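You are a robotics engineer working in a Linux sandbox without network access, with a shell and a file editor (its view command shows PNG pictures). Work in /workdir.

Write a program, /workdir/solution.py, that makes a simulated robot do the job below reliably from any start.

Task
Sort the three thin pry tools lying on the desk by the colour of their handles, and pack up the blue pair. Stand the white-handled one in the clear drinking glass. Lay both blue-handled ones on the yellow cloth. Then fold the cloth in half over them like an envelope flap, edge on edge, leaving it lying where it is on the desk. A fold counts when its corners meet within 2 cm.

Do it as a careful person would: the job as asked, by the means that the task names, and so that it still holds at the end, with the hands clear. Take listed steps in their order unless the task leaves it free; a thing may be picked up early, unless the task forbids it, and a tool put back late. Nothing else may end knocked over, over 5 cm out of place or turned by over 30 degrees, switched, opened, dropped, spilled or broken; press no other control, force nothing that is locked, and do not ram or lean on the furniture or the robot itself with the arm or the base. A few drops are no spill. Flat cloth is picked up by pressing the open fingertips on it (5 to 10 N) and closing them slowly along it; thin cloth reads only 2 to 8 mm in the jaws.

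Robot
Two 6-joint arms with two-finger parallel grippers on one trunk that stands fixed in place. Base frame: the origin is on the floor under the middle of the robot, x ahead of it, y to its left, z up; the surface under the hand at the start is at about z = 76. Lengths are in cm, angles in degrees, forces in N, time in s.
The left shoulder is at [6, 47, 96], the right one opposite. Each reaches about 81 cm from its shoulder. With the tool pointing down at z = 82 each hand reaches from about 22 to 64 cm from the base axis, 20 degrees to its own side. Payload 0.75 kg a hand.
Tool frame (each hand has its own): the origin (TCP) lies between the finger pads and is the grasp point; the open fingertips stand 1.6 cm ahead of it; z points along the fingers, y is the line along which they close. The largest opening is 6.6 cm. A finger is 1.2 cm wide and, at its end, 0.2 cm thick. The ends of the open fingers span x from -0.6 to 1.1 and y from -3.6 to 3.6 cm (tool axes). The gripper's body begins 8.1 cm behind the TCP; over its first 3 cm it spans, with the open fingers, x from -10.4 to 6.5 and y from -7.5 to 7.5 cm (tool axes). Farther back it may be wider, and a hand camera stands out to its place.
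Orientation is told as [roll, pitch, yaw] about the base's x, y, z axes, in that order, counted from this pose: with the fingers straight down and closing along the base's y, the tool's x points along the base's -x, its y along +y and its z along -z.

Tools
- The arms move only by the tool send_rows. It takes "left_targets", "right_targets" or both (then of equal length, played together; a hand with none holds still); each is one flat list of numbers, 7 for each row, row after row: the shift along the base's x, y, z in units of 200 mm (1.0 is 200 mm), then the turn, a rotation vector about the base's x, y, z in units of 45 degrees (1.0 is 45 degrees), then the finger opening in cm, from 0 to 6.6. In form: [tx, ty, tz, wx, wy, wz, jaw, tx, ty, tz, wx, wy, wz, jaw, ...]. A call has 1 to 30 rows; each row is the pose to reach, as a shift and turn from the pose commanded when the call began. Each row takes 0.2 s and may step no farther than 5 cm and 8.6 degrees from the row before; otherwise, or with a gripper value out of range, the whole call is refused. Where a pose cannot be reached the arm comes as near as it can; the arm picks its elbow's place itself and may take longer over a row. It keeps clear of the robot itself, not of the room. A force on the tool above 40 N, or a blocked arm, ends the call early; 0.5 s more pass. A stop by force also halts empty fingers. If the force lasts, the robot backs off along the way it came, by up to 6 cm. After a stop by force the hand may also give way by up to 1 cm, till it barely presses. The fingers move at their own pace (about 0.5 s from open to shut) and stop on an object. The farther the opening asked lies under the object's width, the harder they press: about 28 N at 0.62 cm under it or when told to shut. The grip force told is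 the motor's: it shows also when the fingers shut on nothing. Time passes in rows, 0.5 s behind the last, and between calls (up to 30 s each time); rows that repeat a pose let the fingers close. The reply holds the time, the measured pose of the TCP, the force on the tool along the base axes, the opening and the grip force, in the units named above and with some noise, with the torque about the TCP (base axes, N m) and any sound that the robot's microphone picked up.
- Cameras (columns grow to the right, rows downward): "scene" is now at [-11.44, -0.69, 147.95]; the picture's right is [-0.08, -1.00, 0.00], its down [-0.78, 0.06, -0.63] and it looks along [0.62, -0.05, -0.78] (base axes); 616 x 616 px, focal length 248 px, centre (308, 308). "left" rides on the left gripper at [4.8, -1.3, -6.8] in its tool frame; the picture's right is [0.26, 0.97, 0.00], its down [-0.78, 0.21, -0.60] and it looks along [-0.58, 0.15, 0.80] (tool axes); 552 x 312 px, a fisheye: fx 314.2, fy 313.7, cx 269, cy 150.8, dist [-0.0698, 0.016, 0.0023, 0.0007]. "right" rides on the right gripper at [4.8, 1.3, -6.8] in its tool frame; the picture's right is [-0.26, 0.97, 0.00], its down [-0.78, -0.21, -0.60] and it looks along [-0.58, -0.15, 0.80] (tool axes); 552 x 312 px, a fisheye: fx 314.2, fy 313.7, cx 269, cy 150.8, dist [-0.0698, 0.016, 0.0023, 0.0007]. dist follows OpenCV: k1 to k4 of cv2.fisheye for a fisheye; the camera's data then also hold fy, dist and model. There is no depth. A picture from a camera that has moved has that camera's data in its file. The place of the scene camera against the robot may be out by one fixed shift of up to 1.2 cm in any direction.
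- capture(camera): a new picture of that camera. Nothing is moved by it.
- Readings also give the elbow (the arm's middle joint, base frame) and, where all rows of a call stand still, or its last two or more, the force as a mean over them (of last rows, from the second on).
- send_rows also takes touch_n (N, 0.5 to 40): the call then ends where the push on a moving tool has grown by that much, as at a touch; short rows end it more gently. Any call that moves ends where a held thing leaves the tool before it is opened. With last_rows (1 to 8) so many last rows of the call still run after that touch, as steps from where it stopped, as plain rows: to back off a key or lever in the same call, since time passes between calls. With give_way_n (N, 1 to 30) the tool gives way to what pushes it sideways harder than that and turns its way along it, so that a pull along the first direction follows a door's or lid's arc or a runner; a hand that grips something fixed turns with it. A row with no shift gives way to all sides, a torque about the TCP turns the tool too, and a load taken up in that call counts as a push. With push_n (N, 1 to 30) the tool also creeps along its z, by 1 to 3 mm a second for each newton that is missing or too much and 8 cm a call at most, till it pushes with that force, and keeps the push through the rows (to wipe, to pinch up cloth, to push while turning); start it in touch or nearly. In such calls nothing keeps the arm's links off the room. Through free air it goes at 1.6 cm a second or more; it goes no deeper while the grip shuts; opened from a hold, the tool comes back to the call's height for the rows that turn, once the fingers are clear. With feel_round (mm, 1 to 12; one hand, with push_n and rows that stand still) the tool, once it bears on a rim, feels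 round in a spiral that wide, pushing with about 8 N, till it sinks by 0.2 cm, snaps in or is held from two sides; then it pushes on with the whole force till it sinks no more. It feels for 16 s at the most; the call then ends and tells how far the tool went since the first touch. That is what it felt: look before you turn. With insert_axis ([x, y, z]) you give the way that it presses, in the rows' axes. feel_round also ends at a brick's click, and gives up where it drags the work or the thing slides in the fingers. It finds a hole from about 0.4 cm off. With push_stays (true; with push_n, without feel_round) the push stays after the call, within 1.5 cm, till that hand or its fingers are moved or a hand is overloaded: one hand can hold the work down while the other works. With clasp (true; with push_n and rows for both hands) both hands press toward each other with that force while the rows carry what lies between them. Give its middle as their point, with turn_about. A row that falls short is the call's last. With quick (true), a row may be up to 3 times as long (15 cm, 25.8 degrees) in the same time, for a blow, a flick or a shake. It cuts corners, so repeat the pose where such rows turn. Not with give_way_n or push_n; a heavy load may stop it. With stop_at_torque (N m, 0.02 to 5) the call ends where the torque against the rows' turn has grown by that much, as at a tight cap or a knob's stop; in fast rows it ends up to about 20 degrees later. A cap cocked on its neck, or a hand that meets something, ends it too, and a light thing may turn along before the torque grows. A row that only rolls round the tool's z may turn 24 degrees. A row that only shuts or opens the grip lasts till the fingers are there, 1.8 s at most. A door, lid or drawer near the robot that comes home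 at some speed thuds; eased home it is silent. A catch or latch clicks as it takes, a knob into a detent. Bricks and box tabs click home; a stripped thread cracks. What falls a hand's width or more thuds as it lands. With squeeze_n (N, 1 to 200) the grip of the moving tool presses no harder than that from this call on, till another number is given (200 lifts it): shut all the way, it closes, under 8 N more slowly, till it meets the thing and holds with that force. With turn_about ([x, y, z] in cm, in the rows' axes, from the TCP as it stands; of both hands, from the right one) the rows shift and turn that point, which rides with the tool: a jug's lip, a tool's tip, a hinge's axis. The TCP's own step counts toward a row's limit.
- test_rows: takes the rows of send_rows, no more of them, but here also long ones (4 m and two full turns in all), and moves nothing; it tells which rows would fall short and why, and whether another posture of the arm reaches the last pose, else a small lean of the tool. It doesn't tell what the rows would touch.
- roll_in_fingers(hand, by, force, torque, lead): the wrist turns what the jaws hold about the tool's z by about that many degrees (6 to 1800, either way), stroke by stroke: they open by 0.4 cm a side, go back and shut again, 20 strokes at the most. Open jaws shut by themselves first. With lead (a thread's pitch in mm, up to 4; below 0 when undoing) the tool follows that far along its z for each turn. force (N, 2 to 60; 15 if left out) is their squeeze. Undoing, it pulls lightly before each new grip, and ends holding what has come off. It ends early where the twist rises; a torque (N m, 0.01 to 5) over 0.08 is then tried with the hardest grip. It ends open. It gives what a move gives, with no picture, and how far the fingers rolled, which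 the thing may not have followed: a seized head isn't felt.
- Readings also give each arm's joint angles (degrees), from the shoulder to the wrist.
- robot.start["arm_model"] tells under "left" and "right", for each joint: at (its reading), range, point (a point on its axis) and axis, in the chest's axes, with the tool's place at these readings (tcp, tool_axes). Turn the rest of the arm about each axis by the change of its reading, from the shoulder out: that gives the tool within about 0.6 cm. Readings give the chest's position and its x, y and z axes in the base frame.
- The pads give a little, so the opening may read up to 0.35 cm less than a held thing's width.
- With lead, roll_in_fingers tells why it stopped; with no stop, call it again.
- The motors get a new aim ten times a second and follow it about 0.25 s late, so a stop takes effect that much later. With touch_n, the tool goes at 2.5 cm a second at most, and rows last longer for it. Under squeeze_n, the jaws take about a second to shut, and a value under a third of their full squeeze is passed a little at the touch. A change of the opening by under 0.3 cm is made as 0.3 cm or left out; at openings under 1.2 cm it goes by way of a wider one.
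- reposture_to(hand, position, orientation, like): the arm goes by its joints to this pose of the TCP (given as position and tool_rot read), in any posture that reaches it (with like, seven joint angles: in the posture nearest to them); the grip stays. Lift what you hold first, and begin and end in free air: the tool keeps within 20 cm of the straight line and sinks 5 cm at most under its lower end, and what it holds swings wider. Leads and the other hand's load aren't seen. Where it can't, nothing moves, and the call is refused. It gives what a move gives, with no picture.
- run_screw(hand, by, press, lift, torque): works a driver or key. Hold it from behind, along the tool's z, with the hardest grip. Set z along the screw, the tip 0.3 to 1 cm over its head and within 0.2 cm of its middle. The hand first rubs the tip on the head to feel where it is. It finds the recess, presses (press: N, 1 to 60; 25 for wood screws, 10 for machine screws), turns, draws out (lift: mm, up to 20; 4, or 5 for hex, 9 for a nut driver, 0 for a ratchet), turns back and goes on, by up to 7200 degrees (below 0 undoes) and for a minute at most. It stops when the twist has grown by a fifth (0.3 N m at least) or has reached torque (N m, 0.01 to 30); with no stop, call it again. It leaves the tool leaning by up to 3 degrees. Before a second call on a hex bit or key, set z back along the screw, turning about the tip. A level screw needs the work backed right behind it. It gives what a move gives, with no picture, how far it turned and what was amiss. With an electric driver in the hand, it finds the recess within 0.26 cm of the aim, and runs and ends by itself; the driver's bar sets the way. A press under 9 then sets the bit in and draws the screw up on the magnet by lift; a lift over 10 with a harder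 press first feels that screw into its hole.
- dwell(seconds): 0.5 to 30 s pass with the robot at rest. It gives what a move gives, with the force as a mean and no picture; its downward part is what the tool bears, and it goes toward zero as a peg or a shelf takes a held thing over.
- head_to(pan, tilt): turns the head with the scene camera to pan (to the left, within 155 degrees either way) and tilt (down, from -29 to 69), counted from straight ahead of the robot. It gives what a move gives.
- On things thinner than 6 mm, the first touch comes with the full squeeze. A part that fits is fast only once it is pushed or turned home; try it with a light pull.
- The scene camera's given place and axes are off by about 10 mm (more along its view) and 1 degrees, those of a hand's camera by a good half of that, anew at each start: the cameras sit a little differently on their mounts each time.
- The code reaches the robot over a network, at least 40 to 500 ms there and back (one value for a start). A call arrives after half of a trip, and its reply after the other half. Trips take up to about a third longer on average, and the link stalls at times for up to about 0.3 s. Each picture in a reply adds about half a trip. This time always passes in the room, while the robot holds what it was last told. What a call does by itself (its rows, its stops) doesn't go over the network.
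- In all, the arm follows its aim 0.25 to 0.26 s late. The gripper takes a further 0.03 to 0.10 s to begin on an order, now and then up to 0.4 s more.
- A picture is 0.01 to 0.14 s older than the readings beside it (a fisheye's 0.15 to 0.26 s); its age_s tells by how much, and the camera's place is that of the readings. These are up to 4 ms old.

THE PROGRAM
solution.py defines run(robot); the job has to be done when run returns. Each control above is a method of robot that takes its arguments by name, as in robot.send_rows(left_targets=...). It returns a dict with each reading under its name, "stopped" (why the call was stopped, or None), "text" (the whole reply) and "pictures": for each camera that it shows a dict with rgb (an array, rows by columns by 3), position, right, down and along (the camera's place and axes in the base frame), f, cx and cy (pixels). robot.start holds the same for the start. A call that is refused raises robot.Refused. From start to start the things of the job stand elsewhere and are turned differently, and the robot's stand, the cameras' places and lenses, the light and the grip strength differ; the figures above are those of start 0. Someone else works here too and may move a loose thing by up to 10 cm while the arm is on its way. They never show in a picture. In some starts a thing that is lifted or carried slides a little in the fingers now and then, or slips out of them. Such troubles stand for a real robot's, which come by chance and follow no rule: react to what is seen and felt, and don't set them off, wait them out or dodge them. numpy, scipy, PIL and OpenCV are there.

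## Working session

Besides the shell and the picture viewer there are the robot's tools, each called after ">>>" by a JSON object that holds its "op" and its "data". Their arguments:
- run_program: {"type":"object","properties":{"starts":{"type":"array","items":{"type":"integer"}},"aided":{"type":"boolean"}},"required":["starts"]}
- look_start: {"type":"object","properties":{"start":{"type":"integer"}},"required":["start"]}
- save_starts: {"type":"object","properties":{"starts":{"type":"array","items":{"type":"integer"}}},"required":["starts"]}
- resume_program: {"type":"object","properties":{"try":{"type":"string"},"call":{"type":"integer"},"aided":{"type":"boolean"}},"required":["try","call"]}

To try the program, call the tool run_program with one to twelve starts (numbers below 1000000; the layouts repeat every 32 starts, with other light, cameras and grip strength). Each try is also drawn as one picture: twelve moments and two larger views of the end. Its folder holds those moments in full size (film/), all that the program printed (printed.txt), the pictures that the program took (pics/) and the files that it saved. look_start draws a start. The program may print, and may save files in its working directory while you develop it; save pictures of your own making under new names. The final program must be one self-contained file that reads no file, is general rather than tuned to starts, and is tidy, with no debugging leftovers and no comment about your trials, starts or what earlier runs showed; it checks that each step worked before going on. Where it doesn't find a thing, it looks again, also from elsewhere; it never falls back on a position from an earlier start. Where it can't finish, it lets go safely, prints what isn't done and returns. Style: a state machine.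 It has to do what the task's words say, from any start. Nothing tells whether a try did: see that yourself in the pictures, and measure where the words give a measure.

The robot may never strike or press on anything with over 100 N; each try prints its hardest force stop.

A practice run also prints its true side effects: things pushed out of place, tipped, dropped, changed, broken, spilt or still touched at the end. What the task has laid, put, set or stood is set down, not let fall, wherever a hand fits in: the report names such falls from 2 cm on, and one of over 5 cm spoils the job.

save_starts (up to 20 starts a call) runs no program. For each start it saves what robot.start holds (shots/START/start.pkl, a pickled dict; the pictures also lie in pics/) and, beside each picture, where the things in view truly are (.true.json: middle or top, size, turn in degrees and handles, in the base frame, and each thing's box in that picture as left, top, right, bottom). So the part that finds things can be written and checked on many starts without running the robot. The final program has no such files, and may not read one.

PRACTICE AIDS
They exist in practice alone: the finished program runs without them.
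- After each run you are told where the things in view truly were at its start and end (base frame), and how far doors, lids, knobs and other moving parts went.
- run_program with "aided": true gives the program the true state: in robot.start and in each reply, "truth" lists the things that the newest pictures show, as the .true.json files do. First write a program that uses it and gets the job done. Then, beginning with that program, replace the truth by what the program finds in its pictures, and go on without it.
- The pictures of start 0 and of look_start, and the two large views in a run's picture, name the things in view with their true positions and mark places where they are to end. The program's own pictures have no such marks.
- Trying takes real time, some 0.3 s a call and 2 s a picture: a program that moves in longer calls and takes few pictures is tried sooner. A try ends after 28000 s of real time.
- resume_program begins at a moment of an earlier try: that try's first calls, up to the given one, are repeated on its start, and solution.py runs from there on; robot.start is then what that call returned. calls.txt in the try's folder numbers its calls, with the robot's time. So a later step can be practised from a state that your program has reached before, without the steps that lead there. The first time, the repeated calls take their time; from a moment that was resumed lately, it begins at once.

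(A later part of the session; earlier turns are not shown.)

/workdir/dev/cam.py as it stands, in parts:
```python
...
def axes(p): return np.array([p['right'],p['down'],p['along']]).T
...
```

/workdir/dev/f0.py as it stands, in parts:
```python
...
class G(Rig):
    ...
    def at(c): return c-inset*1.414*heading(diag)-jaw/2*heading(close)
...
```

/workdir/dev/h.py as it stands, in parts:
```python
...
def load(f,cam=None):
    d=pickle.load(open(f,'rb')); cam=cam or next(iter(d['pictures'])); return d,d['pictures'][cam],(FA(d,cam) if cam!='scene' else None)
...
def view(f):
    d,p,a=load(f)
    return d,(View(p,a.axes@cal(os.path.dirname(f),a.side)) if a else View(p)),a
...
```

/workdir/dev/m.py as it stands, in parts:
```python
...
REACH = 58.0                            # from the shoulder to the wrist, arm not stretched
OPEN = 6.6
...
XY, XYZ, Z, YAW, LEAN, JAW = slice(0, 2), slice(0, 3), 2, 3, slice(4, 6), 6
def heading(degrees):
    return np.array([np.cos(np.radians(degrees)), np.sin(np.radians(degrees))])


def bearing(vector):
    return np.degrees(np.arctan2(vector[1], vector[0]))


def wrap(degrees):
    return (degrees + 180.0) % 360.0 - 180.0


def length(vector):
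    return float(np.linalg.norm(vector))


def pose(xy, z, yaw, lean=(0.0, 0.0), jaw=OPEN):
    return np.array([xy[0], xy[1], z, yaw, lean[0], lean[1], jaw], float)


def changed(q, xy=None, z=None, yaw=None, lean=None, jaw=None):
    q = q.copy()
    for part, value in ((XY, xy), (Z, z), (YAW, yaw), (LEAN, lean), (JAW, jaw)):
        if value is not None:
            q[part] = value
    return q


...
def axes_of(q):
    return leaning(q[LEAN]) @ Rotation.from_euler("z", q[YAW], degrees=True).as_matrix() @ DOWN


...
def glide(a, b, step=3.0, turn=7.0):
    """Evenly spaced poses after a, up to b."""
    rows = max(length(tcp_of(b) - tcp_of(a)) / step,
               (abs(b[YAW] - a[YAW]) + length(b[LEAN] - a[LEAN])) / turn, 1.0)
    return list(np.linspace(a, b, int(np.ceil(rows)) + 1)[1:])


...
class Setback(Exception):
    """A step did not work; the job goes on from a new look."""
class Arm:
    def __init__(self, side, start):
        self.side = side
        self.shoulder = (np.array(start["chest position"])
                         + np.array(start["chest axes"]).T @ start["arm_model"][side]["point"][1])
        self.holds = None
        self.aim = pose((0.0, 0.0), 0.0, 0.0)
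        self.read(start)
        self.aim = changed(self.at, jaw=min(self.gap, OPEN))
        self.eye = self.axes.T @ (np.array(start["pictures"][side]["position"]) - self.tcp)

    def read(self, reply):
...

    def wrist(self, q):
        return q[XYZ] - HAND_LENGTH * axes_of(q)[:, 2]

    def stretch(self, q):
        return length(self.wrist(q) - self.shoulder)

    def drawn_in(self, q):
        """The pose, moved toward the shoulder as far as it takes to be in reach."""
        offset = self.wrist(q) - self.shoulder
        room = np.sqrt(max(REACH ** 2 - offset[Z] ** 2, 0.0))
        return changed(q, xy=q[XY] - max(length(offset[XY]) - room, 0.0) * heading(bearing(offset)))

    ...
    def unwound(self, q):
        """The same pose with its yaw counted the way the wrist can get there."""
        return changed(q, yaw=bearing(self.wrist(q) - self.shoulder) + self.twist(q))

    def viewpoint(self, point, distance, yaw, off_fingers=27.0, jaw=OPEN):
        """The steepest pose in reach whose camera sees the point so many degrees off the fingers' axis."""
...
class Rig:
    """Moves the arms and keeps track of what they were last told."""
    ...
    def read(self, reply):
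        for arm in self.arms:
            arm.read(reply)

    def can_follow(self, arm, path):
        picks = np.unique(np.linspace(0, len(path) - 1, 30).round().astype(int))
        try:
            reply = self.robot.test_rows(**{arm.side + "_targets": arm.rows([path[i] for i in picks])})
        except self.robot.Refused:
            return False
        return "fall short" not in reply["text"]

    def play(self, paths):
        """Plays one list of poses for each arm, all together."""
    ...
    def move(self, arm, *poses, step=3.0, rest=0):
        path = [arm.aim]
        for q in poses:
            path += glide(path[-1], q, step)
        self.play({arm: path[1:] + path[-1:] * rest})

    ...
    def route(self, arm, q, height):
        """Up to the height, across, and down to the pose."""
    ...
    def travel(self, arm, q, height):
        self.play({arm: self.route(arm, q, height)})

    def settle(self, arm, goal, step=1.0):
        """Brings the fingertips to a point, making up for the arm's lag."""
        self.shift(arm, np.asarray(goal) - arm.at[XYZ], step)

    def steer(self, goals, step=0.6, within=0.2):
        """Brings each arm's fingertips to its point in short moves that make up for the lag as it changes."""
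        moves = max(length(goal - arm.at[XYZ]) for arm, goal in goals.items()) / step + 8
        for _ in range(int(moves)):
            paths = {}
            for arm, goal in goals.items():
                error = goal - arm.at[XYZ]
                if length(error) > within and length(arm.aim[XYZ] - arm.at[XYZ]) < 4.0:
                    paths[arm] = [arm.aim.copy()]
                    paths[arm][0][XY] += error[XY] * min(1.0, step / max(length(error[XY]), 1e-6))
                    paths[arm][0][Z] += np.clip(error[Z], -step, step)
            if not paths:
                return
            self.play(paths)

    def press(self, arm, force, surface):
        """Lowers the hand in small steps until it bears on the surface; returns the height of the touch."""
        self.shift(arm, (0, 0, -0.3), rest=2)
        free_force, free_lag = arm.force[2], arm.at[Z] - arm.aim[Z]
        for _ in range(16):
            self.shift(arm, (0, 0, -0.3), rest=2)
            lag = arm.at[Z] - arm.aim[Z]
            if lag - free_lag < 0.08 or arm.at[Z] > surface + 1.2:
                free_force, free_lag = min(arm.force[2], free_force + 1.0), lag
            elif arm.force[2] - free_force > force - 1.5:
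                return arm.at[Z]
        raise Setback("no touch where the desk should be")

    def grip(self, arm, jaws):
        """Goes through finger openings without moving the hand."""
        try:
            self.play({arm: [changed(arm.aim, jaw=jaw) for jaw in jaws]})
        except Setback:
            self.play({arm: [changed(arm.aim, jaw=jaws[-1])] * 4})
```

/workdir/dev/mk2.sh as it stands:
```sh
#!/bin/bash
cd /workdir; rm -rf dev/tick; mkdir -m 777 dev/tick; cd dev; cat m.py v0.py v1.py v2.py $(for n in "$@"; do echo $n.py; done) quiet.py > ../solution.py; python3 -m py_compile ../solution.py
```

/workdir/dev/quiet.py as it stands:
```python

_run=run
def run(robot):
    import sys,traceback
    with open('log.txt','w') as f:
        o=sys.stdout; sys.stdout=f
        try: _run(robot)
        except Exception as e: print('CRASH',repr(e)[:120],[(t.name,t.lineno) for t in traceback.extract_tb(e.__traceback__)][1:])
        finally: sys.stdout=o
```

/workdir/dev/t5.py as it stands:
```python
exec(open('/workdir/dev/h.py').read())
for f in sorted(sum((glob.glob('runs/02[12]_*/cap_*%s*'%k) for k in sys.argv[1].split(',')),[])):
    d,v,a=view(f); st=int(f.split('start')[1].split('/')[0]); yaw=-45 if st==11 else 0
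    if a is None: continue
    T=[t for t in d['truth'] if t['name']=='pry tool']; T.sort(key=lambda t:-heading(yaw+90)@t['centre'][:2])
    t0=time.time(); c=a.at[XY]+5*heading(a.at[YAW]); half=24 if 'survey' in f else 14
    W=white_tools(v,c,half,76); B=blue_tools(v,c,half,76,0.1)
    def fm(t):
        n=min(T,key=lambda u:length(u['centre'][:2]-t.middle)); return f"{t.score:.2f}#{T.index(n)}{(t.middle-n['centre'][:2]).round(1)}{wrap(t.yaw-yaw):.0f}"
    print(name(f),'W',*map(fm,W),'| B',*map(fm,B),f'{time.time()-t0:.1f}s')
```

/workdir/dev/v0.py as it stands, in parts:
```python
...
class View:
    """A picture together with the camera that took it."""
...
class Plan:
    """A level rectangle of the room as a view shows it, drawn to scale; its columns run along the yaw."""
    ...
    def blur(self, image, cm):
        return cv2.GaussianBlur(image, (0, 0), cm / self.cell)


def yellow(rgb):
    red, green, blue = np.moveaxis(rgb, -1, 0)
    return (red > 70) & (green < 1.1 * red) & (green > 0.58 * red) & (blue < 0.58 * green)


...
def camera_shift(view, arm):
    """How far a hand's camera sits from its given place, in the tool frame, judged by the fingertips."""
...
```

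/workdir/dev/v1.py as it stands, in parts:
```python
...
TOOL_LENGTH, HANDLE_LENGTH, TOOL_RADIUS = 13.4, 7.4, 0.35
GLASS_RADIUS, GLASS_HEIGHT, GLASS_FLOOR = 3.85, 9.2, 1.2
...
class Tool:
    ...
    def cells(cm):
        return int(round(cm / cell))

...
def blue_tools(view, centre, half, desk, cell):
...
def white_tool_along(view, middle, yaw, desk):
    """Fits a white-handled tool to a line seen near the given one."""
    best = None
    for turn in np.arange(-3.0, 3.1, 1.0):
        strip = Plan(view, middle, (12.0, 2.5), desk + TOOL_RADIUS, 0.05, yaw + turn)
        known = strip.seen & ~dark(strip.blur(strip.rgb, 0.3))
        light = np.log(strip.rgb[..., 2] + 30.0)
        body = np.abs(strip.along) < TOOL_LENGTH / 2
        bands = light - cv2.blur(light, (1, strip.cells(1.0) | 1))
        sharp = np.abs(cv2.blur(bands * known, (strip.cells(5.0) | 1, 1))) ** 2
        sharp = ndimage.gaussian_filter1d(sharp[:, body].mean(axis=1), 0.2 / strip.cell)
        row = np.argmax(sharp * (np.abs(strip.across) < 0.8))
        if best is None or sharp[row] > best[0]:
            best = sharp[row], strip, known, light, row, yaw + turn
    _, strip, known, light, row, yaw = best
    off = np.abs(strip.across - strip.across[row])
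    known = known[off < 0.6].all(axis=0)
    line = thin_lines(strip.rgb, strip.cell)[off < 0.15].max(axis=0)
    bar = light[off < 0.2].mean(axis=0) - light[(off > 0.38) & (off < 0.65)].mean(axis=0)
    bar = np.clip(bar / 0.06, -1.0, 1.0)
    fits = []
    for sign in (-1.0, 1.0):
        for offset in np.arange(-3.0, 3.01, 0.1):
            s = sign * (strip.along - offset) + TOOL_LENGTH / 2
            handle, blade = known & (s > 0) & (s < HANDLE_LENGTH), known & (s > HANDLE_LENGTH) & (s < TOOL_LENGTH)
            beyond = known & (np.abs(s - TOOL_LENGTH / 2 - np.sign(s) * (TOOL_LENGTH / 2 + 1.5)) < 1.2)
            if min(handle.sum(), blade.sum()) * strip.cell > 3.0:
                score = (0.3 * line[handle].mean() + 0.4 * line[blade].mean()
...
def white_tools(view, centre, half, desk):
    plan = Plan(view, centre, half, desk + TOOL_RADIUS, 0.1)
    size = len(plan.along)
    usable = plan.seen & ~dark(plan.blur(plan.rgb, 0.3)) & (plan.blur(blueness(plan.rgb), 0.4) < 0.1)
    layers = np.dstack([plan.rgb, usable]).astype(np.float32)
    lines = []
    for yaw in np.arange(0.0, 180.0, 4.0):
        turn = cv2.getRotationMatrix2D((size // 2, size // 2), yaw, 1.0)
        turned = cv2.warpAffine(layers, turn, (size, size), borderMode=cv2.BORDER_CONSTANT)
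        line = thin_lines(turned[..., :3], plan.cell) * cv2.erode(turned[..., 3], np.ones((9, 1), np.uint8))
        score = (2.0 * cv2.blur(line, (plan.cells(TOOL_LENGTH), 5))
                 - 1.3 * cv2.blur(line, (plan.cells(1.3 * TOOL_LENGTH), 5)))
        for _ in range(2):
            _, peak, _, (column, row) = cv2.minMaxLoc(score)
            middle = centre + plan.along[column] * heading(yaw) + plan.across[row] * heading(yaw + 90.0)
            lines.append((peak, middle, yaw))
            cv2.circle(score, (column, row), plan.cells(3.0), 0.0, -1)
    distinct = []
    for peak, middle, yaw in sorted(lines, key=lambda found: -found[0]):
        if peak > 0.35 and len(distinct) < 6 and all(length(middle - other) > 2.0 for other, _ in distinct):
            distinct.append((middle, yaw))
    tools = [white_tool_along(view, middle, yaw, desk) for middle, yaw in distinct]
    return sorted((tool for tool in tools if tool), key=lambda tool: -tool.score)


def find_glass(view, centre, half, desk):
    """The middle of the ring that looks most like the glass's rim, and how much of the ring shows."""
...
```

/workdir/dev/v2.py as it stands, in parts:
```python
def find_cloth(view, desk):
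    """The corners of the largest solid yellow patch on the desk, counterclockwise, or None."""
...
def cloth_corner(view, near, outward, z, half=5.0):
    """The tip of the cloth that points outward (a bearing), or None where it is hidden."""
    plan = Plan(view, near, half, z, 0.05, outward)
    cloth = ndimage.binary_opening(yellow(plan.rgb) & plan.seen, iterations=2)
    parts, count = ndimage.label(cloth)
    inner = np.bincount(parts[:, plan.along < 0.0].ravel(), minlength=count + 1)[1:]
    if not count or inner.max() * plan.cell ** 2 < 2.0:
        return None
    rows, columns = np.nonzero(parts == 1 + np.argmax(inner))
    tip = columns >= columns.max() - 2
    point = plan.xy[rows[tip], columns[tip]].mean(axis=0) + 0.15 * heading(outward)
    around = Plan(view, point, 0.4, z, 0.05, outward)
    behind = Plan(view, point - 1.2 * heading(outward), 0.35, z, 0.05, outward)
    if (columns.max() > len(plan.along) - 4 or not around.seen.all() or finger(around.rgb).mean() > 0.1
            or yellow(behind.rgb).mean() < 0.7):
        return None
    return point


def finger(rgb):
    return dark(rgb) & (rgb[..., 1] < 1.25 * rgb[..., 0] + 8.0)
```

View /workdir/dev/a.png

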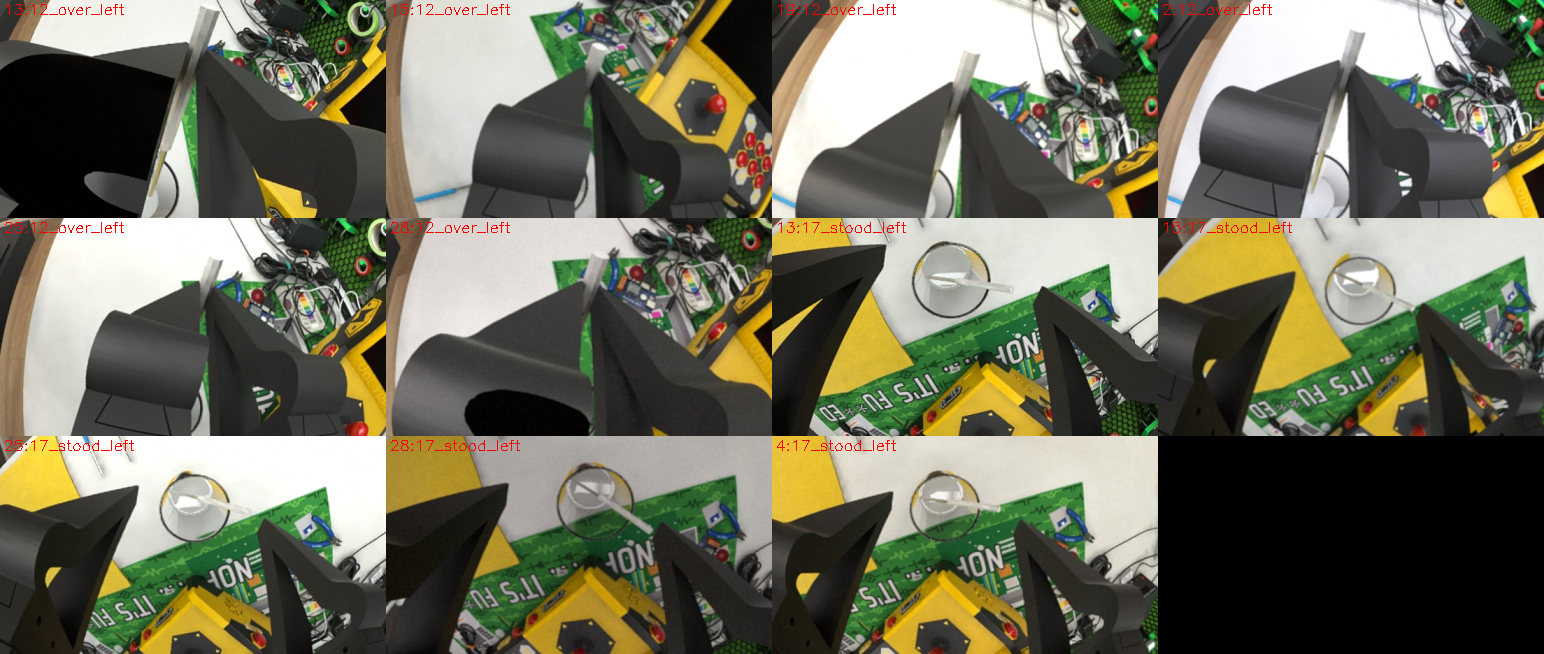

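```bash
cd /workdir; python3 - <<'E'
s=open('dev/v1.py').read()
s=s.replace("for turn in np.arange(-3.0, 3.1, 1.0):","for turn in np.arange(-6.0, 6.1, 1.0):")
s=s.replace('''    off = np.abs(strip.across - strip.across[row])
    known = known''','''    off = np.abs(strip.across - strip.across[row])
    beside = [np.median(light[np.abs(strip.across - strip.across[row] - side) < 0.2][:, body]) for side in (-0.9, 0.9)]
    if abs(beside[0] - beside[1]) > 0.25:
        return None
    known = known''')
s=s.replace('''    tools = [white_tool_along(view, middle, yaw, desk) for middle, yaw in distinct]
    return sorted((tool for tool in tools if tool), key=lambda tool: -tool.score)
''','''    tools = [white_tool_along(view, middle, yaw, desk) for middle, yaw in distinct]
    return sorted((tool for tool in tools if tool), key=lambda tool: -tool.score)
''')
s+='''

def bar_across_rim(view, glass, desk):
    """How clearly, from 0 to 1, a pale bar reaches out of the glass over its rim."""
    best = 0.0
    for angle in np.arange(0.0, 360.0, 5.0):
        for turn in np.arange(-30.0, 31.0, 7.5):
            strip = Plan(view, glass + GLASS_RADIUS * heading(angle), (2.6, 1.0), desk + GLASS_HEIGHT, 0.07, angle + turn)
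            light = np.log(strip.rgb[..., 2] + 30.0)
            bands = light - cv2.blur(light, (1, strip.cells(0.7) | 1))
            middle = np.abs(strip.across) < 0.55
            inner, outer = (np.median(bands[middle][:, part], axis=1) for part in (strip.along < -0.4, strip.along > 0.4))
            rim = light[:, np.abs(strip.along) < 0.4].min(axis=1)
            gap = rim[np.abs(strip.across) < 0.2].mean() - max(rim[strip.across > 0.6].mean(), rim[strip.across < -0.6].mean())
            if strip.seen.all():
                best = max(best, min(inner.std() / 0.02, outer.std() / 0.02, gap / 0.3))
    return best
'''
open('dev/v1.py','w').write(s)
E
cat > dev/t8.py <<'E'
exec(open('/workdir/dev/h.py').read())
out={}
for f in sorted(sum((glob.glob('runs/02[12]_*/cap_*_%s_[lr]*'%k) for k in ('glass','glassheld','stood')),[])):
    d,v,a=view(f); run=os.path.dirname(f)
    g=np.array(next(t for k in sorted(glob.glob(run+'/cap_*')) for t in pickle.load(open(k,'rb'))['truth'] if t['name']=='rinsing glass')['centre'][:2])
    tag=f.split('_')[-2]; p,s=find_glass(v,g+[1,1],8,76); t0=time.time()
    out.setdefault(tag,[]).append(round(float(bar_across_rim(v,p,76)),2))
print(out,time.time()-t0)
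E
python3 dev/t8.py; python3 dev/t5.py survey | cut -c1-220
```

```text
{'glassheld': [0.5, 0.42, 1.28, 0.29, 0.42, 0.55, 0.5, 0.34, 0.4, 0.7], 'stood': [3.37, 3.58, 1.86, 0.86, 1.24, 3.35, 2.21], 'glass': [0.9, 0.16, 0.14, 0.41, 0.29, 0.15, 0.71, 0.62, 0.45]} 0.19678378105163574
021:21:01_survey_left W 0.97#0[1.1 1.4]1 0.92#0[1.2 1.3]2 | B 1.00#2[1.2 1.3]1 1.00#1[1.2 1.3]2 1.0s
021:21:02_survey_left W | B 1.0s
021:6:01_survey_left W 0.88#0[1.4 0.2]3 | B 1.00#2[1.8 0.1]2 1.00#1[1.8 0.2]2 0.9s
021:6:02_survey_left W 0.59#2[31.6 -3.5]179 | B 1.0s
022:11:01_survey_right W 0.98#0[ 1.2 -1.6]5 | B 1.00#2[ 1.8 -2.3]5 0.98#1[ 1.5 -1.9]5 0.9s
022:13:01_survey_left W 0.99#0[-1.  -1.1]-1 | B 1.00#2[-0.9 -1.1]-1 1.00#1[-0.9 -1.1]-1 1.0s
022:15:01_survey_left W 1.02#0[0.6 0.8]0 0.56#1[17.3  1.6]13 | B 0.99#2[0.4 0.7]-0 0.98#1[0.5 0.7]-0 0.9s
022:19:01_survey_left W 0.75#0[-0.5 -1.2]0 | B 1.00#2[-0.7 -1. ]-1 1.00#1[-0.5 -1. ]-1 1.0s
022:2:01_survey_left W 1.02#0[-0.6 -0.3]3 0.89#0[-0.7 -0.3]4 | B 0.99#2[-0.1 -0.3]3 1.00#1[-0.4 -0.3]3 0.9s
022:25:01_survey_left W 0.92#0[-0.5 -0.3]3 0.43#0[18.5  9.2]-110 | B 0.99#2[-0.  -0.2]2 0.97#1[-0.2 -0.3]2 1.0s
022:28:01_survey_left W 0.98#0[0.1 2.6]4 | B 0.98#2[0.5 2.4]4 1.00#1[0.3 2.4]4 0.8s
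022:4:01_survey_left W 1.05#0[-1.2 -2.4]1 | B 1.00#2[-0.8 -2.4]1 0.99#1[-1.  -2.4]1 1.0s
022:7:01_survey_left W 0.88#0[ 2.3 -0.5]-2 | B 0.97#2[ 1.4 -0.4]-4 0.95#1[ 1.7 -0.4]-3 0.9s
```

```bash
cd /workdir; python3 - <<'E'
s=open('dev/m.py').read()
a=s.index('    def settle(self')
s=s[:a]+'''    def steer(self, goals, step=0.6, within=0.2):
        """Brings each arm's fingertips to its point in short moves that make up for the lag as it changes."""
        lags = {arm: arm.lag for arm in goals}
        moves = max(length(goal - arm.at[XYZ]) for arm, goal in goals.items()) / step + 8
        for _ in range(int(moves)):
            paths = {}
            for arm, goal in goals.items():
                error = goal - arm.at[XYZ]
                if length(error) > within and length(arm.lag - lags[arm]) < 4.5:
                    q = arm.aim.copy()
                    q[XY] += error[XY] * step / max(length(error[XY]), step)
                    q[Z] += np.clip(error[Z], -step, step)
                    paths[arm] = [q]
            if not paths:
                return
            self.play(paths)

    def press(self, arm, spot, force):
        """Lowers the fingertips onto a spot in small steps until they bear on it."""
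        top, first_force = arm.at[Z], arm.force[2]
        free_force, free_lag = first_force, arm.lag[Z]
        for _ in range(26):
            high = arm.at[Z] > spot[Z] + 0.9
            sideways = np.clip(spot[XY] - arm.at[XY], -0.2, 0.2) * high
            self.shift(arm, (*sideways, -0.25), rest=2)
            if high or top - arm.at[Z] < 0.25:
                free_force, free_lag = arm.force[2], arm.lag[Z]
            elif arm.lag[Z] - free_lag < 0.08:
                free_force, free_lag = min(arm.force[2], free_force + 1.0), arm.lag[Z]
            elif arm.force[2] - free_force > force - 1.5:
                return
            if arm.force[2] - first_force > 25.0 or arm.at[Z] < spot[Z] - 1.5:
                break
        raise Setback("no touch at the height of the desk")

    def ease(self, arm):
        """Takes the load off fingertips that bear on something."""
        touch = arm.at[Z]
        self.shift(arm, (0.0, 0.0, 0.4), rest=2)
        for _ in range(12):
            if arm.at[Z] > touch + 0.04:
                return
            self.shift(arm, (0.0, 0.0, 0.25), rest=2)

    def grip(self, arm, jaws):
        """Goes through finger openings without moving the hand."""
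        try:
            self.play({arm: [changed(arm.aim, jaw=jaw) for jaw in jaws]})
        except Setback:
            self.play({arm: [changed(arm.aim, jaw=jaws[-1])] * 4})

    def look(self, arm):
        self.play({arm: [arm.aim]})
        return View(self.robot.capture(camera=arm.side)["pictures"][arm.side], arm.axes @ arm.camera_shift)
'''
s=s.replace('''        self.holds = None
''','''        self.camera_shift = np.zeros(3)
''')
s=s.replace('''    def wrist(self, q):''','''    @property
    def lag(self):
        return self.at[XYZ] - self.aim[XYZ]

    @property
    def holding(self):
        return self.aim[JAW] == 0.0 and self.gap > 0.12

    def wrist(self, q):''')
open('dev/m.py','w').write(s)

s=open('dev/v1.py').read()
s=s.replace('''def bar_across_rim(view, glass, desk):
    """How clearly, from 0 to 1, a pale bar reaches out of the glass over its rim."""
    best = 0.0
    for angle in np.arange(0.0, 360.0, 5.0):''','''def bar_across_rim(view, glass, toward, desk):
    """How clearly a pale bar reaches out of the glass over its rim, about toward a bearing; 1 is clear."""
    best = 0.0
    for angle in toward + np.arange(-70.0, 71.0, 2.5):''')
open('dev/v1.py','w').write(s)

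s=open('dev/v2.py').read()
s=s.replace('''    """The tip of the cloth that points outward (a bearing), or None where it is hidden."""''','''    """The tip of the cloth farthest along a bearing and the way that it points, or None where it is hidden."""''')
s=s.replace('''        return None
    return point

''','''        return None
    body = plan.xy[rows, columns]
    return point, bearing(point - body[np.linalg.norm(body - point, axis=1) < 3.0].mean(axis=0))

''')
open('dev/v2.py','w').write(s)
E
cat > dev/t.py <<'E'


# ---------------------------------------------------------------- the job

DESK = 76.0
CLOTH_TOP = DESK + 0.4
LOW, CLEAR, HIGH = DESK + 6.0, DESK + 17.0, DESK + 24.0     # heights to travel at
GRIP_FROM_BUTT = {"white": 2.7, "blue": 4.2}
PACKING_DEPTHS = (9.5, 6.5)                                 # of the blue tools, from the cloth's near edge
PINCH_JAW, PINCH_GAP, PINCH_FORCE = 3.5, 0.7, 7.0           # the outer finger starts just beyond the tip
LEFT, RIGHT = 1, -1
SEARCH = ((0, 0), (0, 10), (0, -10), (10, 0), (-6, 0), (10, 14), (10, -14), (0, 22), (0, -22), (20, 0))
FOLD = {2: dict(peak=13.0, lift=1.5, short=2.2, inside=1.3, out=15.0, bow=0.0),
        1: dict(peak=12.0, lift=1.5, short=2.2, inside=0.5, out=15.0, bow=0.0),
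        0: dict(peak=10.0, lift=1.5, short=2.2, inside=0.5, out=15.0, bow=0.0)}


class Cloth:
    """The spread cloth. Its near edge stays; its far edge is folded over onto that."""

    def __init__(self, corners):
        edges = np.roll(corners, 1, axis=0) - corners
        self.size = np.linalg.norm(edges, axis=1).mean()
        self.middle = corners.mean(axis=0)
        self.ahead = bearing(self.middle - min(corners + edges / 2, key=length))

    def vector(self, far, left):
        return far * heading(self.ahead) + left * heading(self.ahead + 90.0)

    def point(self, depth, left):
        return self.middle + self.vector(depth - self.size / 2, left)

    def place(self, point):
        """A point's depth behind the near edge and its distance to the left of the middle."""
        offset = point - self.point(0.0, 0.0)
        return offset @ heading(self.ahead), offset @ heading(self.ahead + 90.0)

    def near_corner(self, side):
        return self.point(0.0, side * self.size / 2)

    def far_corner(self, side):
        return self.point(self.size, side * self.size / 2)

    def will_cover(self, tool):
        ends = [self.place(tool.point(along)) for along in (0.0, TOOL_LENGTH)]
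        return all(1.5 < depth < self.size / 2 - 1.5 and abs(left) < self.size / 2 - 1.0 for depth, left in ends)


class Job:
    """A state machine: each state is a method that returns the next one."""

    def __init__(self, robot):
        self.robot = robot
        self.rig = Rig(robot)
        self.todo = ["stand the white tool in the glass", "lay both blue tools on the cloth", "fold the cloth"]
        self.arm = None             # the arm that handles the tools
        self.cloth = None
        self.scene_shift = np.zeros(3)
        self.tool_spot = None       # where to begin looking for a tool
        self.picked_at = None
        self.glass = None
        self.leans_toward = None
        self.packed = []
        self.loose = [RIGHT, LEFT]  # the sides whose far corner is still to be folded over
        self.grips = {}
        self.after_setback = {self.stand_white: self.pick_white, self.lay_blue: self.pick_blue,
                              self.check_white: self.pick_white, self.carry_flap: self.pinch_corners}

    def run(self):
        state, setbacks = self.look_round, {}
        while state:
            try:
                state = state()
            except (Setback, self.robot.Refused) as trouble:
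                print(f"{state.__name__}: {trouble}")
                setbacks[state] = setbacks.get(state, 0) + 1
                state = self.recover(state) if setbacks[state] < 6 else None
        self.finish()

    # ------------------------------------------------------------ states

    def look_round(self):
        """Finds the cloth, checks the hand cameras over it and chooses the arm for the tools."""
        self.park()
        scene = self.see_cloth()
        blue = [tool.middle for tool in blue_tools(scene, self.cloth.middle, 45.0, DESK, 0.15)]
        blue.sort(key=lambda middle: length(middle - self.cloth.middle))
        self.tool_spot = blue[0] if blue else self.cloth.point(7.0, self.cloth.size / 2 + 8.0)
        self.arm = min(self.rig.arms, key=lambda arm: length(self.tool_spot - arm.shoulder[XY]))
        for arm in sorted(self.rig.arms, key=lambda arm: arm is self.arm):
            self.check_camera(arm)
            if arm is not self.arm:
                self.park()
        self.align_scene_camera()
        return self.find_glass

    def find_glass(self):
        for view, point in self.views_round(self.tool_spot):
            glass, share = find_glass(view, point + self.cloth.vector(8.0, 0.0), 16.0, DESK)
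            if share > 0.45 and self.cloth.place(glass)[0] < self.cloth.size and self.see_glass(glass, 24.0, 26.0):
                return self.stand_white if self.arm.holding else self.pick_white
        raise Setback("the glass is not to be seen")

    def pick_white(self):
        self.pick("white")
        return self.stand_white

    def stand_white(self):
        """Tips the hand until the tool hangs blade down, and sets it on the bottom of the glass."""
        arm, rig = self.arm, self.rig
        if not self.see_glass(self.glass, 20.0, 18.0):
            return self.find_glass
        standing, path = self.way_into_glass()
        rig.play({arm: path})
        rig.steer({arm: standing[XYZ] + [0.0, 0.0, GLASS_HEIGHT + 0.5]}, 1.0, 0.3)
        rig.steer({arm: standing[XYZ]}, 0.8)
        self.expect_held()
        rig.grip(arm, [1.3, 1.6, 2.0, 2.5, 3.5, 3.5])
        rig.shift(arm, [0.0, 0.0, 3.0] - 4.0 * axes_of(arm.aim)[:, 2], 1.5)
        rig.move(arm, arm.drawn_in(changed(arm.aim, z=HIGH, lean=arm.aim[LEAN] / 2, jaw=OPEN)))
        return self.check_white

    def check_white(self):
        for distance in (24.0, 19.0, 29.0):
            view = self.see_glass(self.glass, distance, 24.0)
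            if view and bar_across_rim(view, self.glass, self.leans_toward, DESK) > 0.75:
                self.todo.pop(0)
                return self.pick_blue
        raise Setback("the white tool is not to be seen in the glass")

    def pick_blue(self):
        self.pick("blue")
        return self.lay_blue

    def lay_blue(self):
        """Sets the tool down along the near edge, on the half of the cloth that stays."""
        arm, rig, cloth = self.arm, self.rig, self.cloth
        taken = [cloth.place(tool.middle)[0] for tool in self.packed]
        depth = max(PACKING_DEPTHS, key=lambda depth: min((abs(depth - other) for other in taken), default=depth))
        side = np.sign(cloth.place(arm.shoulder[XY])[1])
        for left in side * np.arange(2.5, 10.0, 0.5):
            laid = pose(cloth.point(depth, left), self.picked_at[Z] + 0.7, cloth.ahead - 90.0 * side, jaw=0.0)
            if arm.stretch(laid) < REACH - 1.0:
                break
        path = rig.route(arm, changed(laid, z=LOW), LOW)
        if any(length(q[XY] + along * heading(q[YAW]) - self.glass) < GLASS_RADIUS + 2.0
               for q in path for along in (0.0, 5.0, 9.5)):
            path = rig.route(arm, changed(laid, z=LOW), CLEAR)
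        rig.play({arm: path})
        below = Plan(rig.look(arm), laid[XY], 3.5, CLOTH_TOP, 0.1)
        if yellow(below.rgb[below.seen & ~finger(below.rgb)]).mean() < 0.7:
            self.park()
            self.see_cloth()
            raise Setback("the cloth is not under the tool")
        rig.steer({arm: laid[XYZ] + [0.0, 0.0, 1.2]}, 1.0, 0.3)
        rig.steer({arm: laid[XYZ]}, 0.4)
        self.expect_held()
        rig.grip(arm, [1.3, 1.6, 2.0, 2.0])
        rig.shift(arm, (0.0, 0.0, 6.0), 1.5)
        return self.check_blue

    def check_blue(self):
        arm, cloth = self.arm, self.cloth
        spot = arm.at[XY] + 2.0 * heading(arm.aim[YAW])
        self.rig.travel(arm, arm.viewpoint(np.r_[spot, CLOTH_TOP], 24.0, arm.aim[YAW], 28.0), LOW)
        tools = blue_tools(self.rig.look(arm), spot, 16.0, CLOTH_TOP, 0.1)
        self.packed = [tool for tool in tools if cloth.will_cover(tool)]
        if len(self.packed) < 2:
            return self.pick_blue
        self.todo.pop(0)
        return self.pinch_corners

    def pinch_corners(self):
        """Takes the loose far corners: both at once where both arms reach, else one after the other."""
        left, right = self.rig.arms
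        self.park()
        if len(self.loose) == 2:
            self.see_cloth()
        self.grips = {left: LEFT, right: RIGHT}
        if len(self.loose) < 2 or any(self.pinch_pose(arm, self.cloth.far_corner(side), self.cloth.ahead + 45.0 * side)
                                      is None for arm, side in self.grips.items()):
            arm = min(self.rig.arms, key=lambda arm: length(self.cloth.middle - arm.shoulder[XY]))
            self.grips = {arm: self.loose[0]}
        for arm, side in self.grips.items():
            self.pinch(arm, side)
        return self.carry_flap

    def carry_flap(self):
        """Carries the held corners over in an arch and lays them on the near corners."""
        rig, cloth, grips = self.rig, self.cloth, self.grips
        p = FOLD[len(grips) + len(self.loose) - 2]
        targets = {arm: cloth.near_corner(side) for arm, side in grips.items()}

        def over_target(arm, short, height):
            return np.r_[targets[arm] + cloth.vector(short, -grips[arm] * p["inside"]), DESK + height]

        arches = {}
        for arm, side in grips.items():
            outward = cloth.ahead - side * p["out"]
            end = changed(arm.aim, yaw=arm.aim[YAW] + wrap(outward - self.outward[arm]), lean=cloth.vector(5.0, 0.0))
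            end[XYZ] = over_target(arm, 8.0, 8.0 + p["lift"])
            arches[arm] = arch(arm.at, end, DESK + p["peak"] + 1.0)
        rig.play(arches)
        for short, height in ((5.0, 5.0 + p["lift"]), (p["short"] + 0.8, 3.3), (p["short"], 2.3)):
            for arm, side in grips.items():
                found = cloth_corner(rig.look(arm), targets[arm], cloth.ahead + 135.0 * side, CLOTH_TOP)
                if found:
                    targets[arm] = found[0]
            rig.steer({arm: over_target(arm, short, height) for arm in grips}, 0.7)
        if not all(arm.holding for arm in grips):
            raise Setback("a corner slipped out of the fingers")
        rig.play({arm: list(np.linspace(arm.aim, changed(arm.aim, jaw=3.0), 6)[1:]) for arm in grips})
        rig.play({arm: glide(arm.aim, changed(arm.aim, xy=arm.aim[XY] + cloth.vector(-1.5, 0.0), z=arm.aim[Z] + 8.0), 1.0)
                  for arm in grips})
        self.loose = [side for side in self.loose if side not in grips.values()]
        self.grips = {}
        return self.pinch_corners if self.loose else self.check_fold

    def check_fold(self):
        self.park()
        corners = find_cloth(self.see_scene(), DESK)
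        if corners is not None:
            depth = np.ptp([self.cloth.place(corner)[0] for corner in corners])
            if depth < 0.62 * self.cloth.size:
                self.todo.pop(0)
        return None

    # ------------------------------------------------------------ looking

    def see_scene(self):
        return View(self.robot.capture(camera="scene")["pictures"]["scene"], self.scene_shift)

    def see_cloth(self):
        """Turns the head to the spread cloth and notes where it lies."""
        for pan in (None, 0.0, -40.0, 40.0, -80.0, 80.0):
            if pan is not None:
                self.robot.head_to(pan=pan, tilt=50.0)
            scene = self.see_scene()
            corners = find_cloth(scene, DESK)
            if corners is None:
                continue
            sight = np.r_[corners.mean(axis=0), DESK] - scene.origin
            if sight @ scene.axes[2] < 0.998 * length(sight):
                self.robot.head_to(pan=bearing(sight), tilt=bearing([length(sight[XY]), -sight[Z]]))
                scene = self.see_scene()
                corners = find_cloth(scene, DESK)
            if corners is not None:
                self.cloth = Cloth(corners)
                return scene
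        raise Setback("the cloth is not to be seen")

    def check_camera(self, arm):
        """Measures where a hand's camera sits, with the fingertips against the bright cloth."""
        yaw = bearing(self.cloth.middle - arm.shoulder[XY])
        for back in (5.0, 8.0, 2.0):
            hover = pose(self.cloth.middle - back * heading(yaw), LOW + 1.0, yaw)
            if arm.stretch(hover) < REACH:
                self.rig.travel(arm, hover, CLEAR)
                arm.camera_shift = np.zeros(3)
                shift = camera_shift(self.rig.look(arm), arm)
                if shift is not None:
                    arm.camera_shift = shift
                    return

    def align_scene_camera(self):
        """Corrects the scene camera by a corner of the cloth that the hand sees from close by."""
        arm, cloth = self.arm, self.cloth
        side = np.sign(cloth.place(self.tool_spot)[1])
        corner = cloth.near_corner(side)
        self.rig.travel(arm, arm.viewpoint(np.r_[corner, CLOTH_TOP], 19.0, cloth.ahead, 24.0), LOW)
        found = cloth_corner(self.rig.look(arm), corner, cloth.ahead + 135.0 * side, CLOTH_TOP, 7.0)
        if found:
            self.scene_shift[XY] += found[0] - corner
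            cloth.middle += found[0] - corner
            self.tool_spot = self.tool_spot + found[0] - corner

    def views_round(self, spot):
        """Looks at a spot of the desk from above, and then at its surroundings."""
        arm = self.arm
        for offset in SEARCH:
            point = spot + self.cloth.vector(*offset)
            q = arm.viewpoint(np.r_[point, DESK], 31.0, self.cloth.ahead, 23.0, 0.0 if arm.holding else OPEN)
            if arm.stretch(q) < REACH and self.cloth.place(point)[0] < self.cloth.size - 3.0:
                self.rig.travel(arm, q, CLEAR)
                yield self.rig.look(arm), point

    def see_glass(self, near, distance, off_fingers):
        """Looks down into the glass until it is where the hand looks; returns that view, or None."""
        arm = self.arm
        for _ in range(4):
            yaw = bearing(near - arm.shoulder[XY])
            rim = np.r_[near, DESK + GLASS_HEIGHT]
            self.rig.travel(arm, arm.viewpoint(rim, distance, yaw, off_fingers, 0.0 if arm.holding else OPEN), CLEAR)
            view = self.rig.look(arm)
            glass, share = find_glass(view, near, 11.0, DESK)
            if share < 0.55 or self.cloth.place(glass)[0] > self.cloth.size + 2.0:
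                return None
            if length(glass - near) < 2.0:
                self.glass = glass
                return view
            near = glass
        return None

    def loose_tool(self, view, colour, near, half):
        """The tool of that colour that lies nearest to a point and is not yet where it belongs, or None."""
        if colour == "white":
            tools = white_tools(view, near, half, DESK)
            tools = [tool for tool in tools if tool.score > max(0.65, tools[0].score - 0.05)]
        else:
            tools = [tool for tool in blue_tools(view, near, half, DESK, 0.1)
                     if tool.score > 0.5 and not self.cloth.will_cover(tool)]
        return min(tools, key=lambda tool: length(tool.middle - near), default=None)

    # ------------------------------------------------------------ handling

    def park(self):
        self.rig.play({arm: self.rig.route(arm, pose(arm.shoulder[XY] + 30.0 * heading(-30.0 * np.sign(arm.shoulder[1])),
                                                     HIGH + 3.0, 0.0, jaw=0.0 if arm.holding else OPEN), HIGH)
                       for arm in self.rig.arms})

    def pick(self, colour):
        """Finds a tool, comes down on its handle while watching that it stays, and lifts it."""
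        arm, rig = self.arm, self.rig
        for view, point in self.views_round(self.tool_spot):
            tool = self.loose_tool(view, colour, point, 22.0)
            if tool:
                rig.travel(arm, arm.viewpoint(np.r_[tool.middle, DESK], 21.0, tool.yaw, 29.0), CLEAR)
                tool = self.loose_tool(rig.look(arm), colour, tool.middle, 14.0)
            if tool:
                break
        else:
            raise Setback(f"no {colour} tool is to be seen")
        self.tool_spot = tool.middle
        for height, allowed in ((4.2, 2.0), (2.0, 0.8)):
            handle = tool.point(GRIP_FROM_BUTT[colour])
            if height > 3.0:
                rig.move(arm, arm.unwound(pose(handle, LOW, tool.yaw, jaw=4.0)), step=2.0)
            else:
                rig.move(arm, changed(arm.aim, yaw=arm.aim[YAW] + wrap(tool.yaw - arm.at[YAW])))
            rig.steer({arm: np.r_[handle, DESK + height]}, 1.0, 0.3)
            seen = self.loose_tool(rig.look(arm), colour, tool.middle, 10.0)
            if not seen or length(seen.middle - tool.middle) > allowed or abs(wrap(seen.yaw - tool.yaw)) > 10.0:
                raise Setback(f"the {colour} tool is not where it was")
            tool = seen
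        rig.press(arm, np.r_[tool.point(GRIP_FROM_BUTT[colour]), DESK], 3.5)
        self.picked_at = arm.at.copy()
        rig.ease(arm)
        rig.grip(arm, [3.0, 2.0, 1.2, 0.0, 0.0, 0.0, 0.0])
        self.expect_held()
        rig.shift(arm, (0.0, 0.0, 4.0), 1.0)
        self.expect_held()

    def expect_held(self):
        if not 0.3 < self.arm.gap < 1.0:
            raise Setback("the tool is not in the fingers")

    def way_into_glass(self):
        """The pose in which the held tool stands in the glass, and a path to a point above that."""
        arm = self.arm
        tip = np.array([GRIP_FROM_BUTT["white"] - TOOL_LENGTH, 0.0, -TOOL_RADIUS])
        for toward in self.cloth.ahead + np.array([90.0, 75.0, 60.0, 45.0, 30.0, 15.0, 0.0, -30.0, -60.0, -90.0]):
            standing = pose((0.0, 0.0), 0.0, toward + 180.0, 68.0 * heading(toward), 0.0)
            standing[XYZ] = np.r_[self.glass - 1.2 * heading(toward), DESK + GLASS_FLOOR + 0.3] - axes_of(standing) @ tip
            standing = arm.unwound(standing)
            above = changed(standing, z=standing[Z] + GLASS_HEIGHT + 3.0)
            path = self.rig.route(arm, above, above[Z])
            if arm.stretch(standing) < REACH - 2.0 and self.rig.can_follow(arm, path + glide(above, standing)):
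                self.leans_toward = toward
                return standing, path
        raise Setback("the hand cannot get to the glass")

    def pinch_pose(self, arm, corner, outward):
        """Fingers astride a corner, along its diagonal, leaning no more than the reach needs; or None."""
        spot = corner + (PINCH_GAP - PINCH_JAW / 2) * heading(outward)
        yaw = min(outward + 90.0, outward - 90.0, key=lambda yaw: abs(wrap(yaw - bearing(spot - arm.shoulder[XY]))))
        for lean in range(28):
            q = arm.unwound(pose(spot, CLOTH_TOP, yaw, lean * heading(yaw), PINCH_JAW))
            if arm.stretch(q) < REACH - 0.5:
                return q
        return None

    def pinch(self, arm, side):
        """Slides a far corner against the outer finger, so that its tip rises into the jaws."""
        rig, cloth = self.rig, self.cloth
        corner, outward, half = cloth.far_corner(side), cloth.ahead + 45.0 * side, 7.0
        if len(self.loose) == 1:
            landed = cloth.near_corner(-side)
            corner = landed + cloth.size * heading(bearing(corner - landed) - 8.0 * side)
            outward, half = cloth.ahead, 11.0
        yaw = bearing(corner - arm.shoulder[XY])
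        for distance in (21.0, 28.0):
            rig.travel(arm, arm.viewpoint(np.r_[corner, CLOTH_TOP], distance, yaw, 24.0), CLEAR)
            found = cloth_corner(rig.look(arm), corner, outward, CLOTH_TOP, half)
            if found:
                break
        else:
            raise Setback("a far corner of the cloth is not to be seen")
        corner = found[0]
        if len(self.loose) == 1:
            outward = found[1]
        q = self.pinch_pose(arm, corner, outward)
        if q is None:
            raise Setback("a far corner of the cloth is out of reach")
        offset = q[XY] - corner
        rig.move(arm, arm.drawn_in(changed(q, z=LOW, jaw=PINCH_JAW + 1.0)), step=2.0)
        for height in (3.1, 1.5):
            rig.steer({arm: np.r_[corner + offset, CLOTH_TOP + height]}, 1.0, 0.25)
            found = cloth_corner(rig.look(arm), corner, outward, CLOTH_TOP, 3.5)
            if found:
                corner = found[0]
        rig.move(arm, changed(arm.aim, jaw=PINCH_JAW))
        rig.steer({arm: np.r_[corner + offset, CLOTH_TOP + 1.4]}, 0.4)
        rig.press(arm, np.r_[corner + offset, CLOTH_TOP], PINCH_FORCE)
        rig.grip(arm, [*np.arange(PINCH_JAW - 0.4, 1.1, -0.4), 0.0, 0.0, 0.0, 0.0])
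        if not arm.holding:
            raise Setback("the fingers missed the cloth")
        self.outward[arm] = outward

    outward = {}

    # ------------------------------------------------------------ setbacks

    def recover(self, state):
        """Gets the hands clear after a setback and tells where to go on."""
        try:
            if state in (self.stand_white, self.lay_blue, self.find_glass) and self.arm.holding:
                self.rise(self.arm)
                return state
            self.let_go()
        except (Setback, self.robot.Refused) as trouble:
            print(f"recovering: {trouble}")
        return self.after_setback.get(state, state)

    def rise(self, arm):
        if arm.at[Z] < CLEAR:
            self.rig.move(arm, arm.drawn_in(changed(arm.aim, z=arm.aim[Z] + CLEAR - arm.at[Z])), step=1.5)

    def let_go(self):
        for arm in self.rig.arms:
            if arm.aim[JAW] == 0.0:
                self.rig.grip(arm, [1.3, 2.0, 3.0, 3.0])
            self.rise(arm)

    def finish(self):
        try:
            if self.arm and self.arm.holding and not self.grips:
                self.rig.travel(self.arm, changed(self.picked_at, z=LOW, jaw=0.0), CLEAR)
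                self.rig.steer({self.arm: self.picked_at[XYZ] + [0.0, 0.0, 0.4]})
            self.let_go()
            self.park()
        except (Setback, self.robot.Refused) as trouble:
            print(f"parking: {trouble}")
        print("Not done: " + "; ".join(self.todo) if self.todo else "Done.")


def arch(start, end, top, rows=34):
    """Poses from start to end along an arch whose top has the given height."""
    rise, fall = max(top - start[Z], 0.1), max(top - end[Z], 0.1)
    middle = rise ** (2 / 3) / (rise ** (2 / 3) + fall ** (2 / 3))
    return [changed(start + u * (end - start), z=top - rise * abs(u / middle - 1.0) ** 1.5, jaw=0.0)
            for u in np.linspace(0.0, 1.0, rows + 1)[1:]]


def run(robot):
    Job(robot).run()
E
cat > dev/d.py <<'E'

import pickle, os, sys
np.set_printoptions(precision=1, suppress=True, linewidth=200)
def ticket():
    for i in range(100):
        try: os.mkdir(f'/workdir/dev/tick/{i}'); return i
        except FileExistsError: pass
class Spy:
    def __init__(s,r): s.r=r; s.start=r.start; s.Refused=r.Refused; s.last=r.start; s.n=0; s.job=None; s.truth=None
    def __getattr__(s,k): return getattr(s.r,k)
    def send_rows(s,**k): s.last=s.r.send_rows(**k); return s.last
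    def capture(s,camera):
        r=s.r.capture(camera=camera); f=sys._getframe(1)
        while f.f_code.co_name in('look','see_scene','<genexpr>','<dictcomp>'): f=f.f_back
        s.truth=r.get('truth')
        pickle.dump({**s.last,**r,'cal':{a.side:a.camera_shift for a in s.job.rig.arms}},open(f"cap_{s.n:02d}_{f.f_code.co_name.replace('_','')}_{camera}.pkl",'wb')); s.n+=1
        return r
def report(job,tag):
    job.robot.capture(camera='scene'); T=job.robot.truth
    if not T: return
    for t in T:
        if 'cloth' in t['name']:
            c=np.array(t['own_corners']); f=job.cloth.ahead; E=np.array([[*heading(f),0],[*heading(f+90),0],[0,0,1]])
            if tag=='pinched': print('z',c[3,2],c[2,2],[a.gap for a in job.grips],end=' ')
            else: print(tag,E@(c[3]-c[0]),E@(c[2]-c[1]),round(length(c[3]-c[0]),1),round(length(c[2]-c[1]),1),'low',c[0,:2],c[1,:2],end=' ')
def hook(name,after):
    old=getattr(Job,name)
    def new(self,*a):
        r=old(self,*a); after(self); return r
    new.__name__=name; setattr(Job,name,new)
hook('pinch_corners',lambda j:report(j,'pinched'))
hook('carry_flap',lambda j:report(j,'LAID'))
PAR=[{}]; ONLY_FOLD=False
def run(robot):
    k=ticket(); p=PAR[k%len(PAR)]; print(k,p)
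    for key,v in p.items():
        if key[-1] in '012': FOLD[int(key[-1])][key[:-1]]=v
        else: globals()[key]=v
    spy=Spy(robot); job=Job(spy); spy.job=job
    if ONLY_FOLD: job.find_glass=job.pinch_corners; job.todo=job.todo[2:]
    job.run()
E
dev/mk2.sh t d
```

```text
(no output)
```

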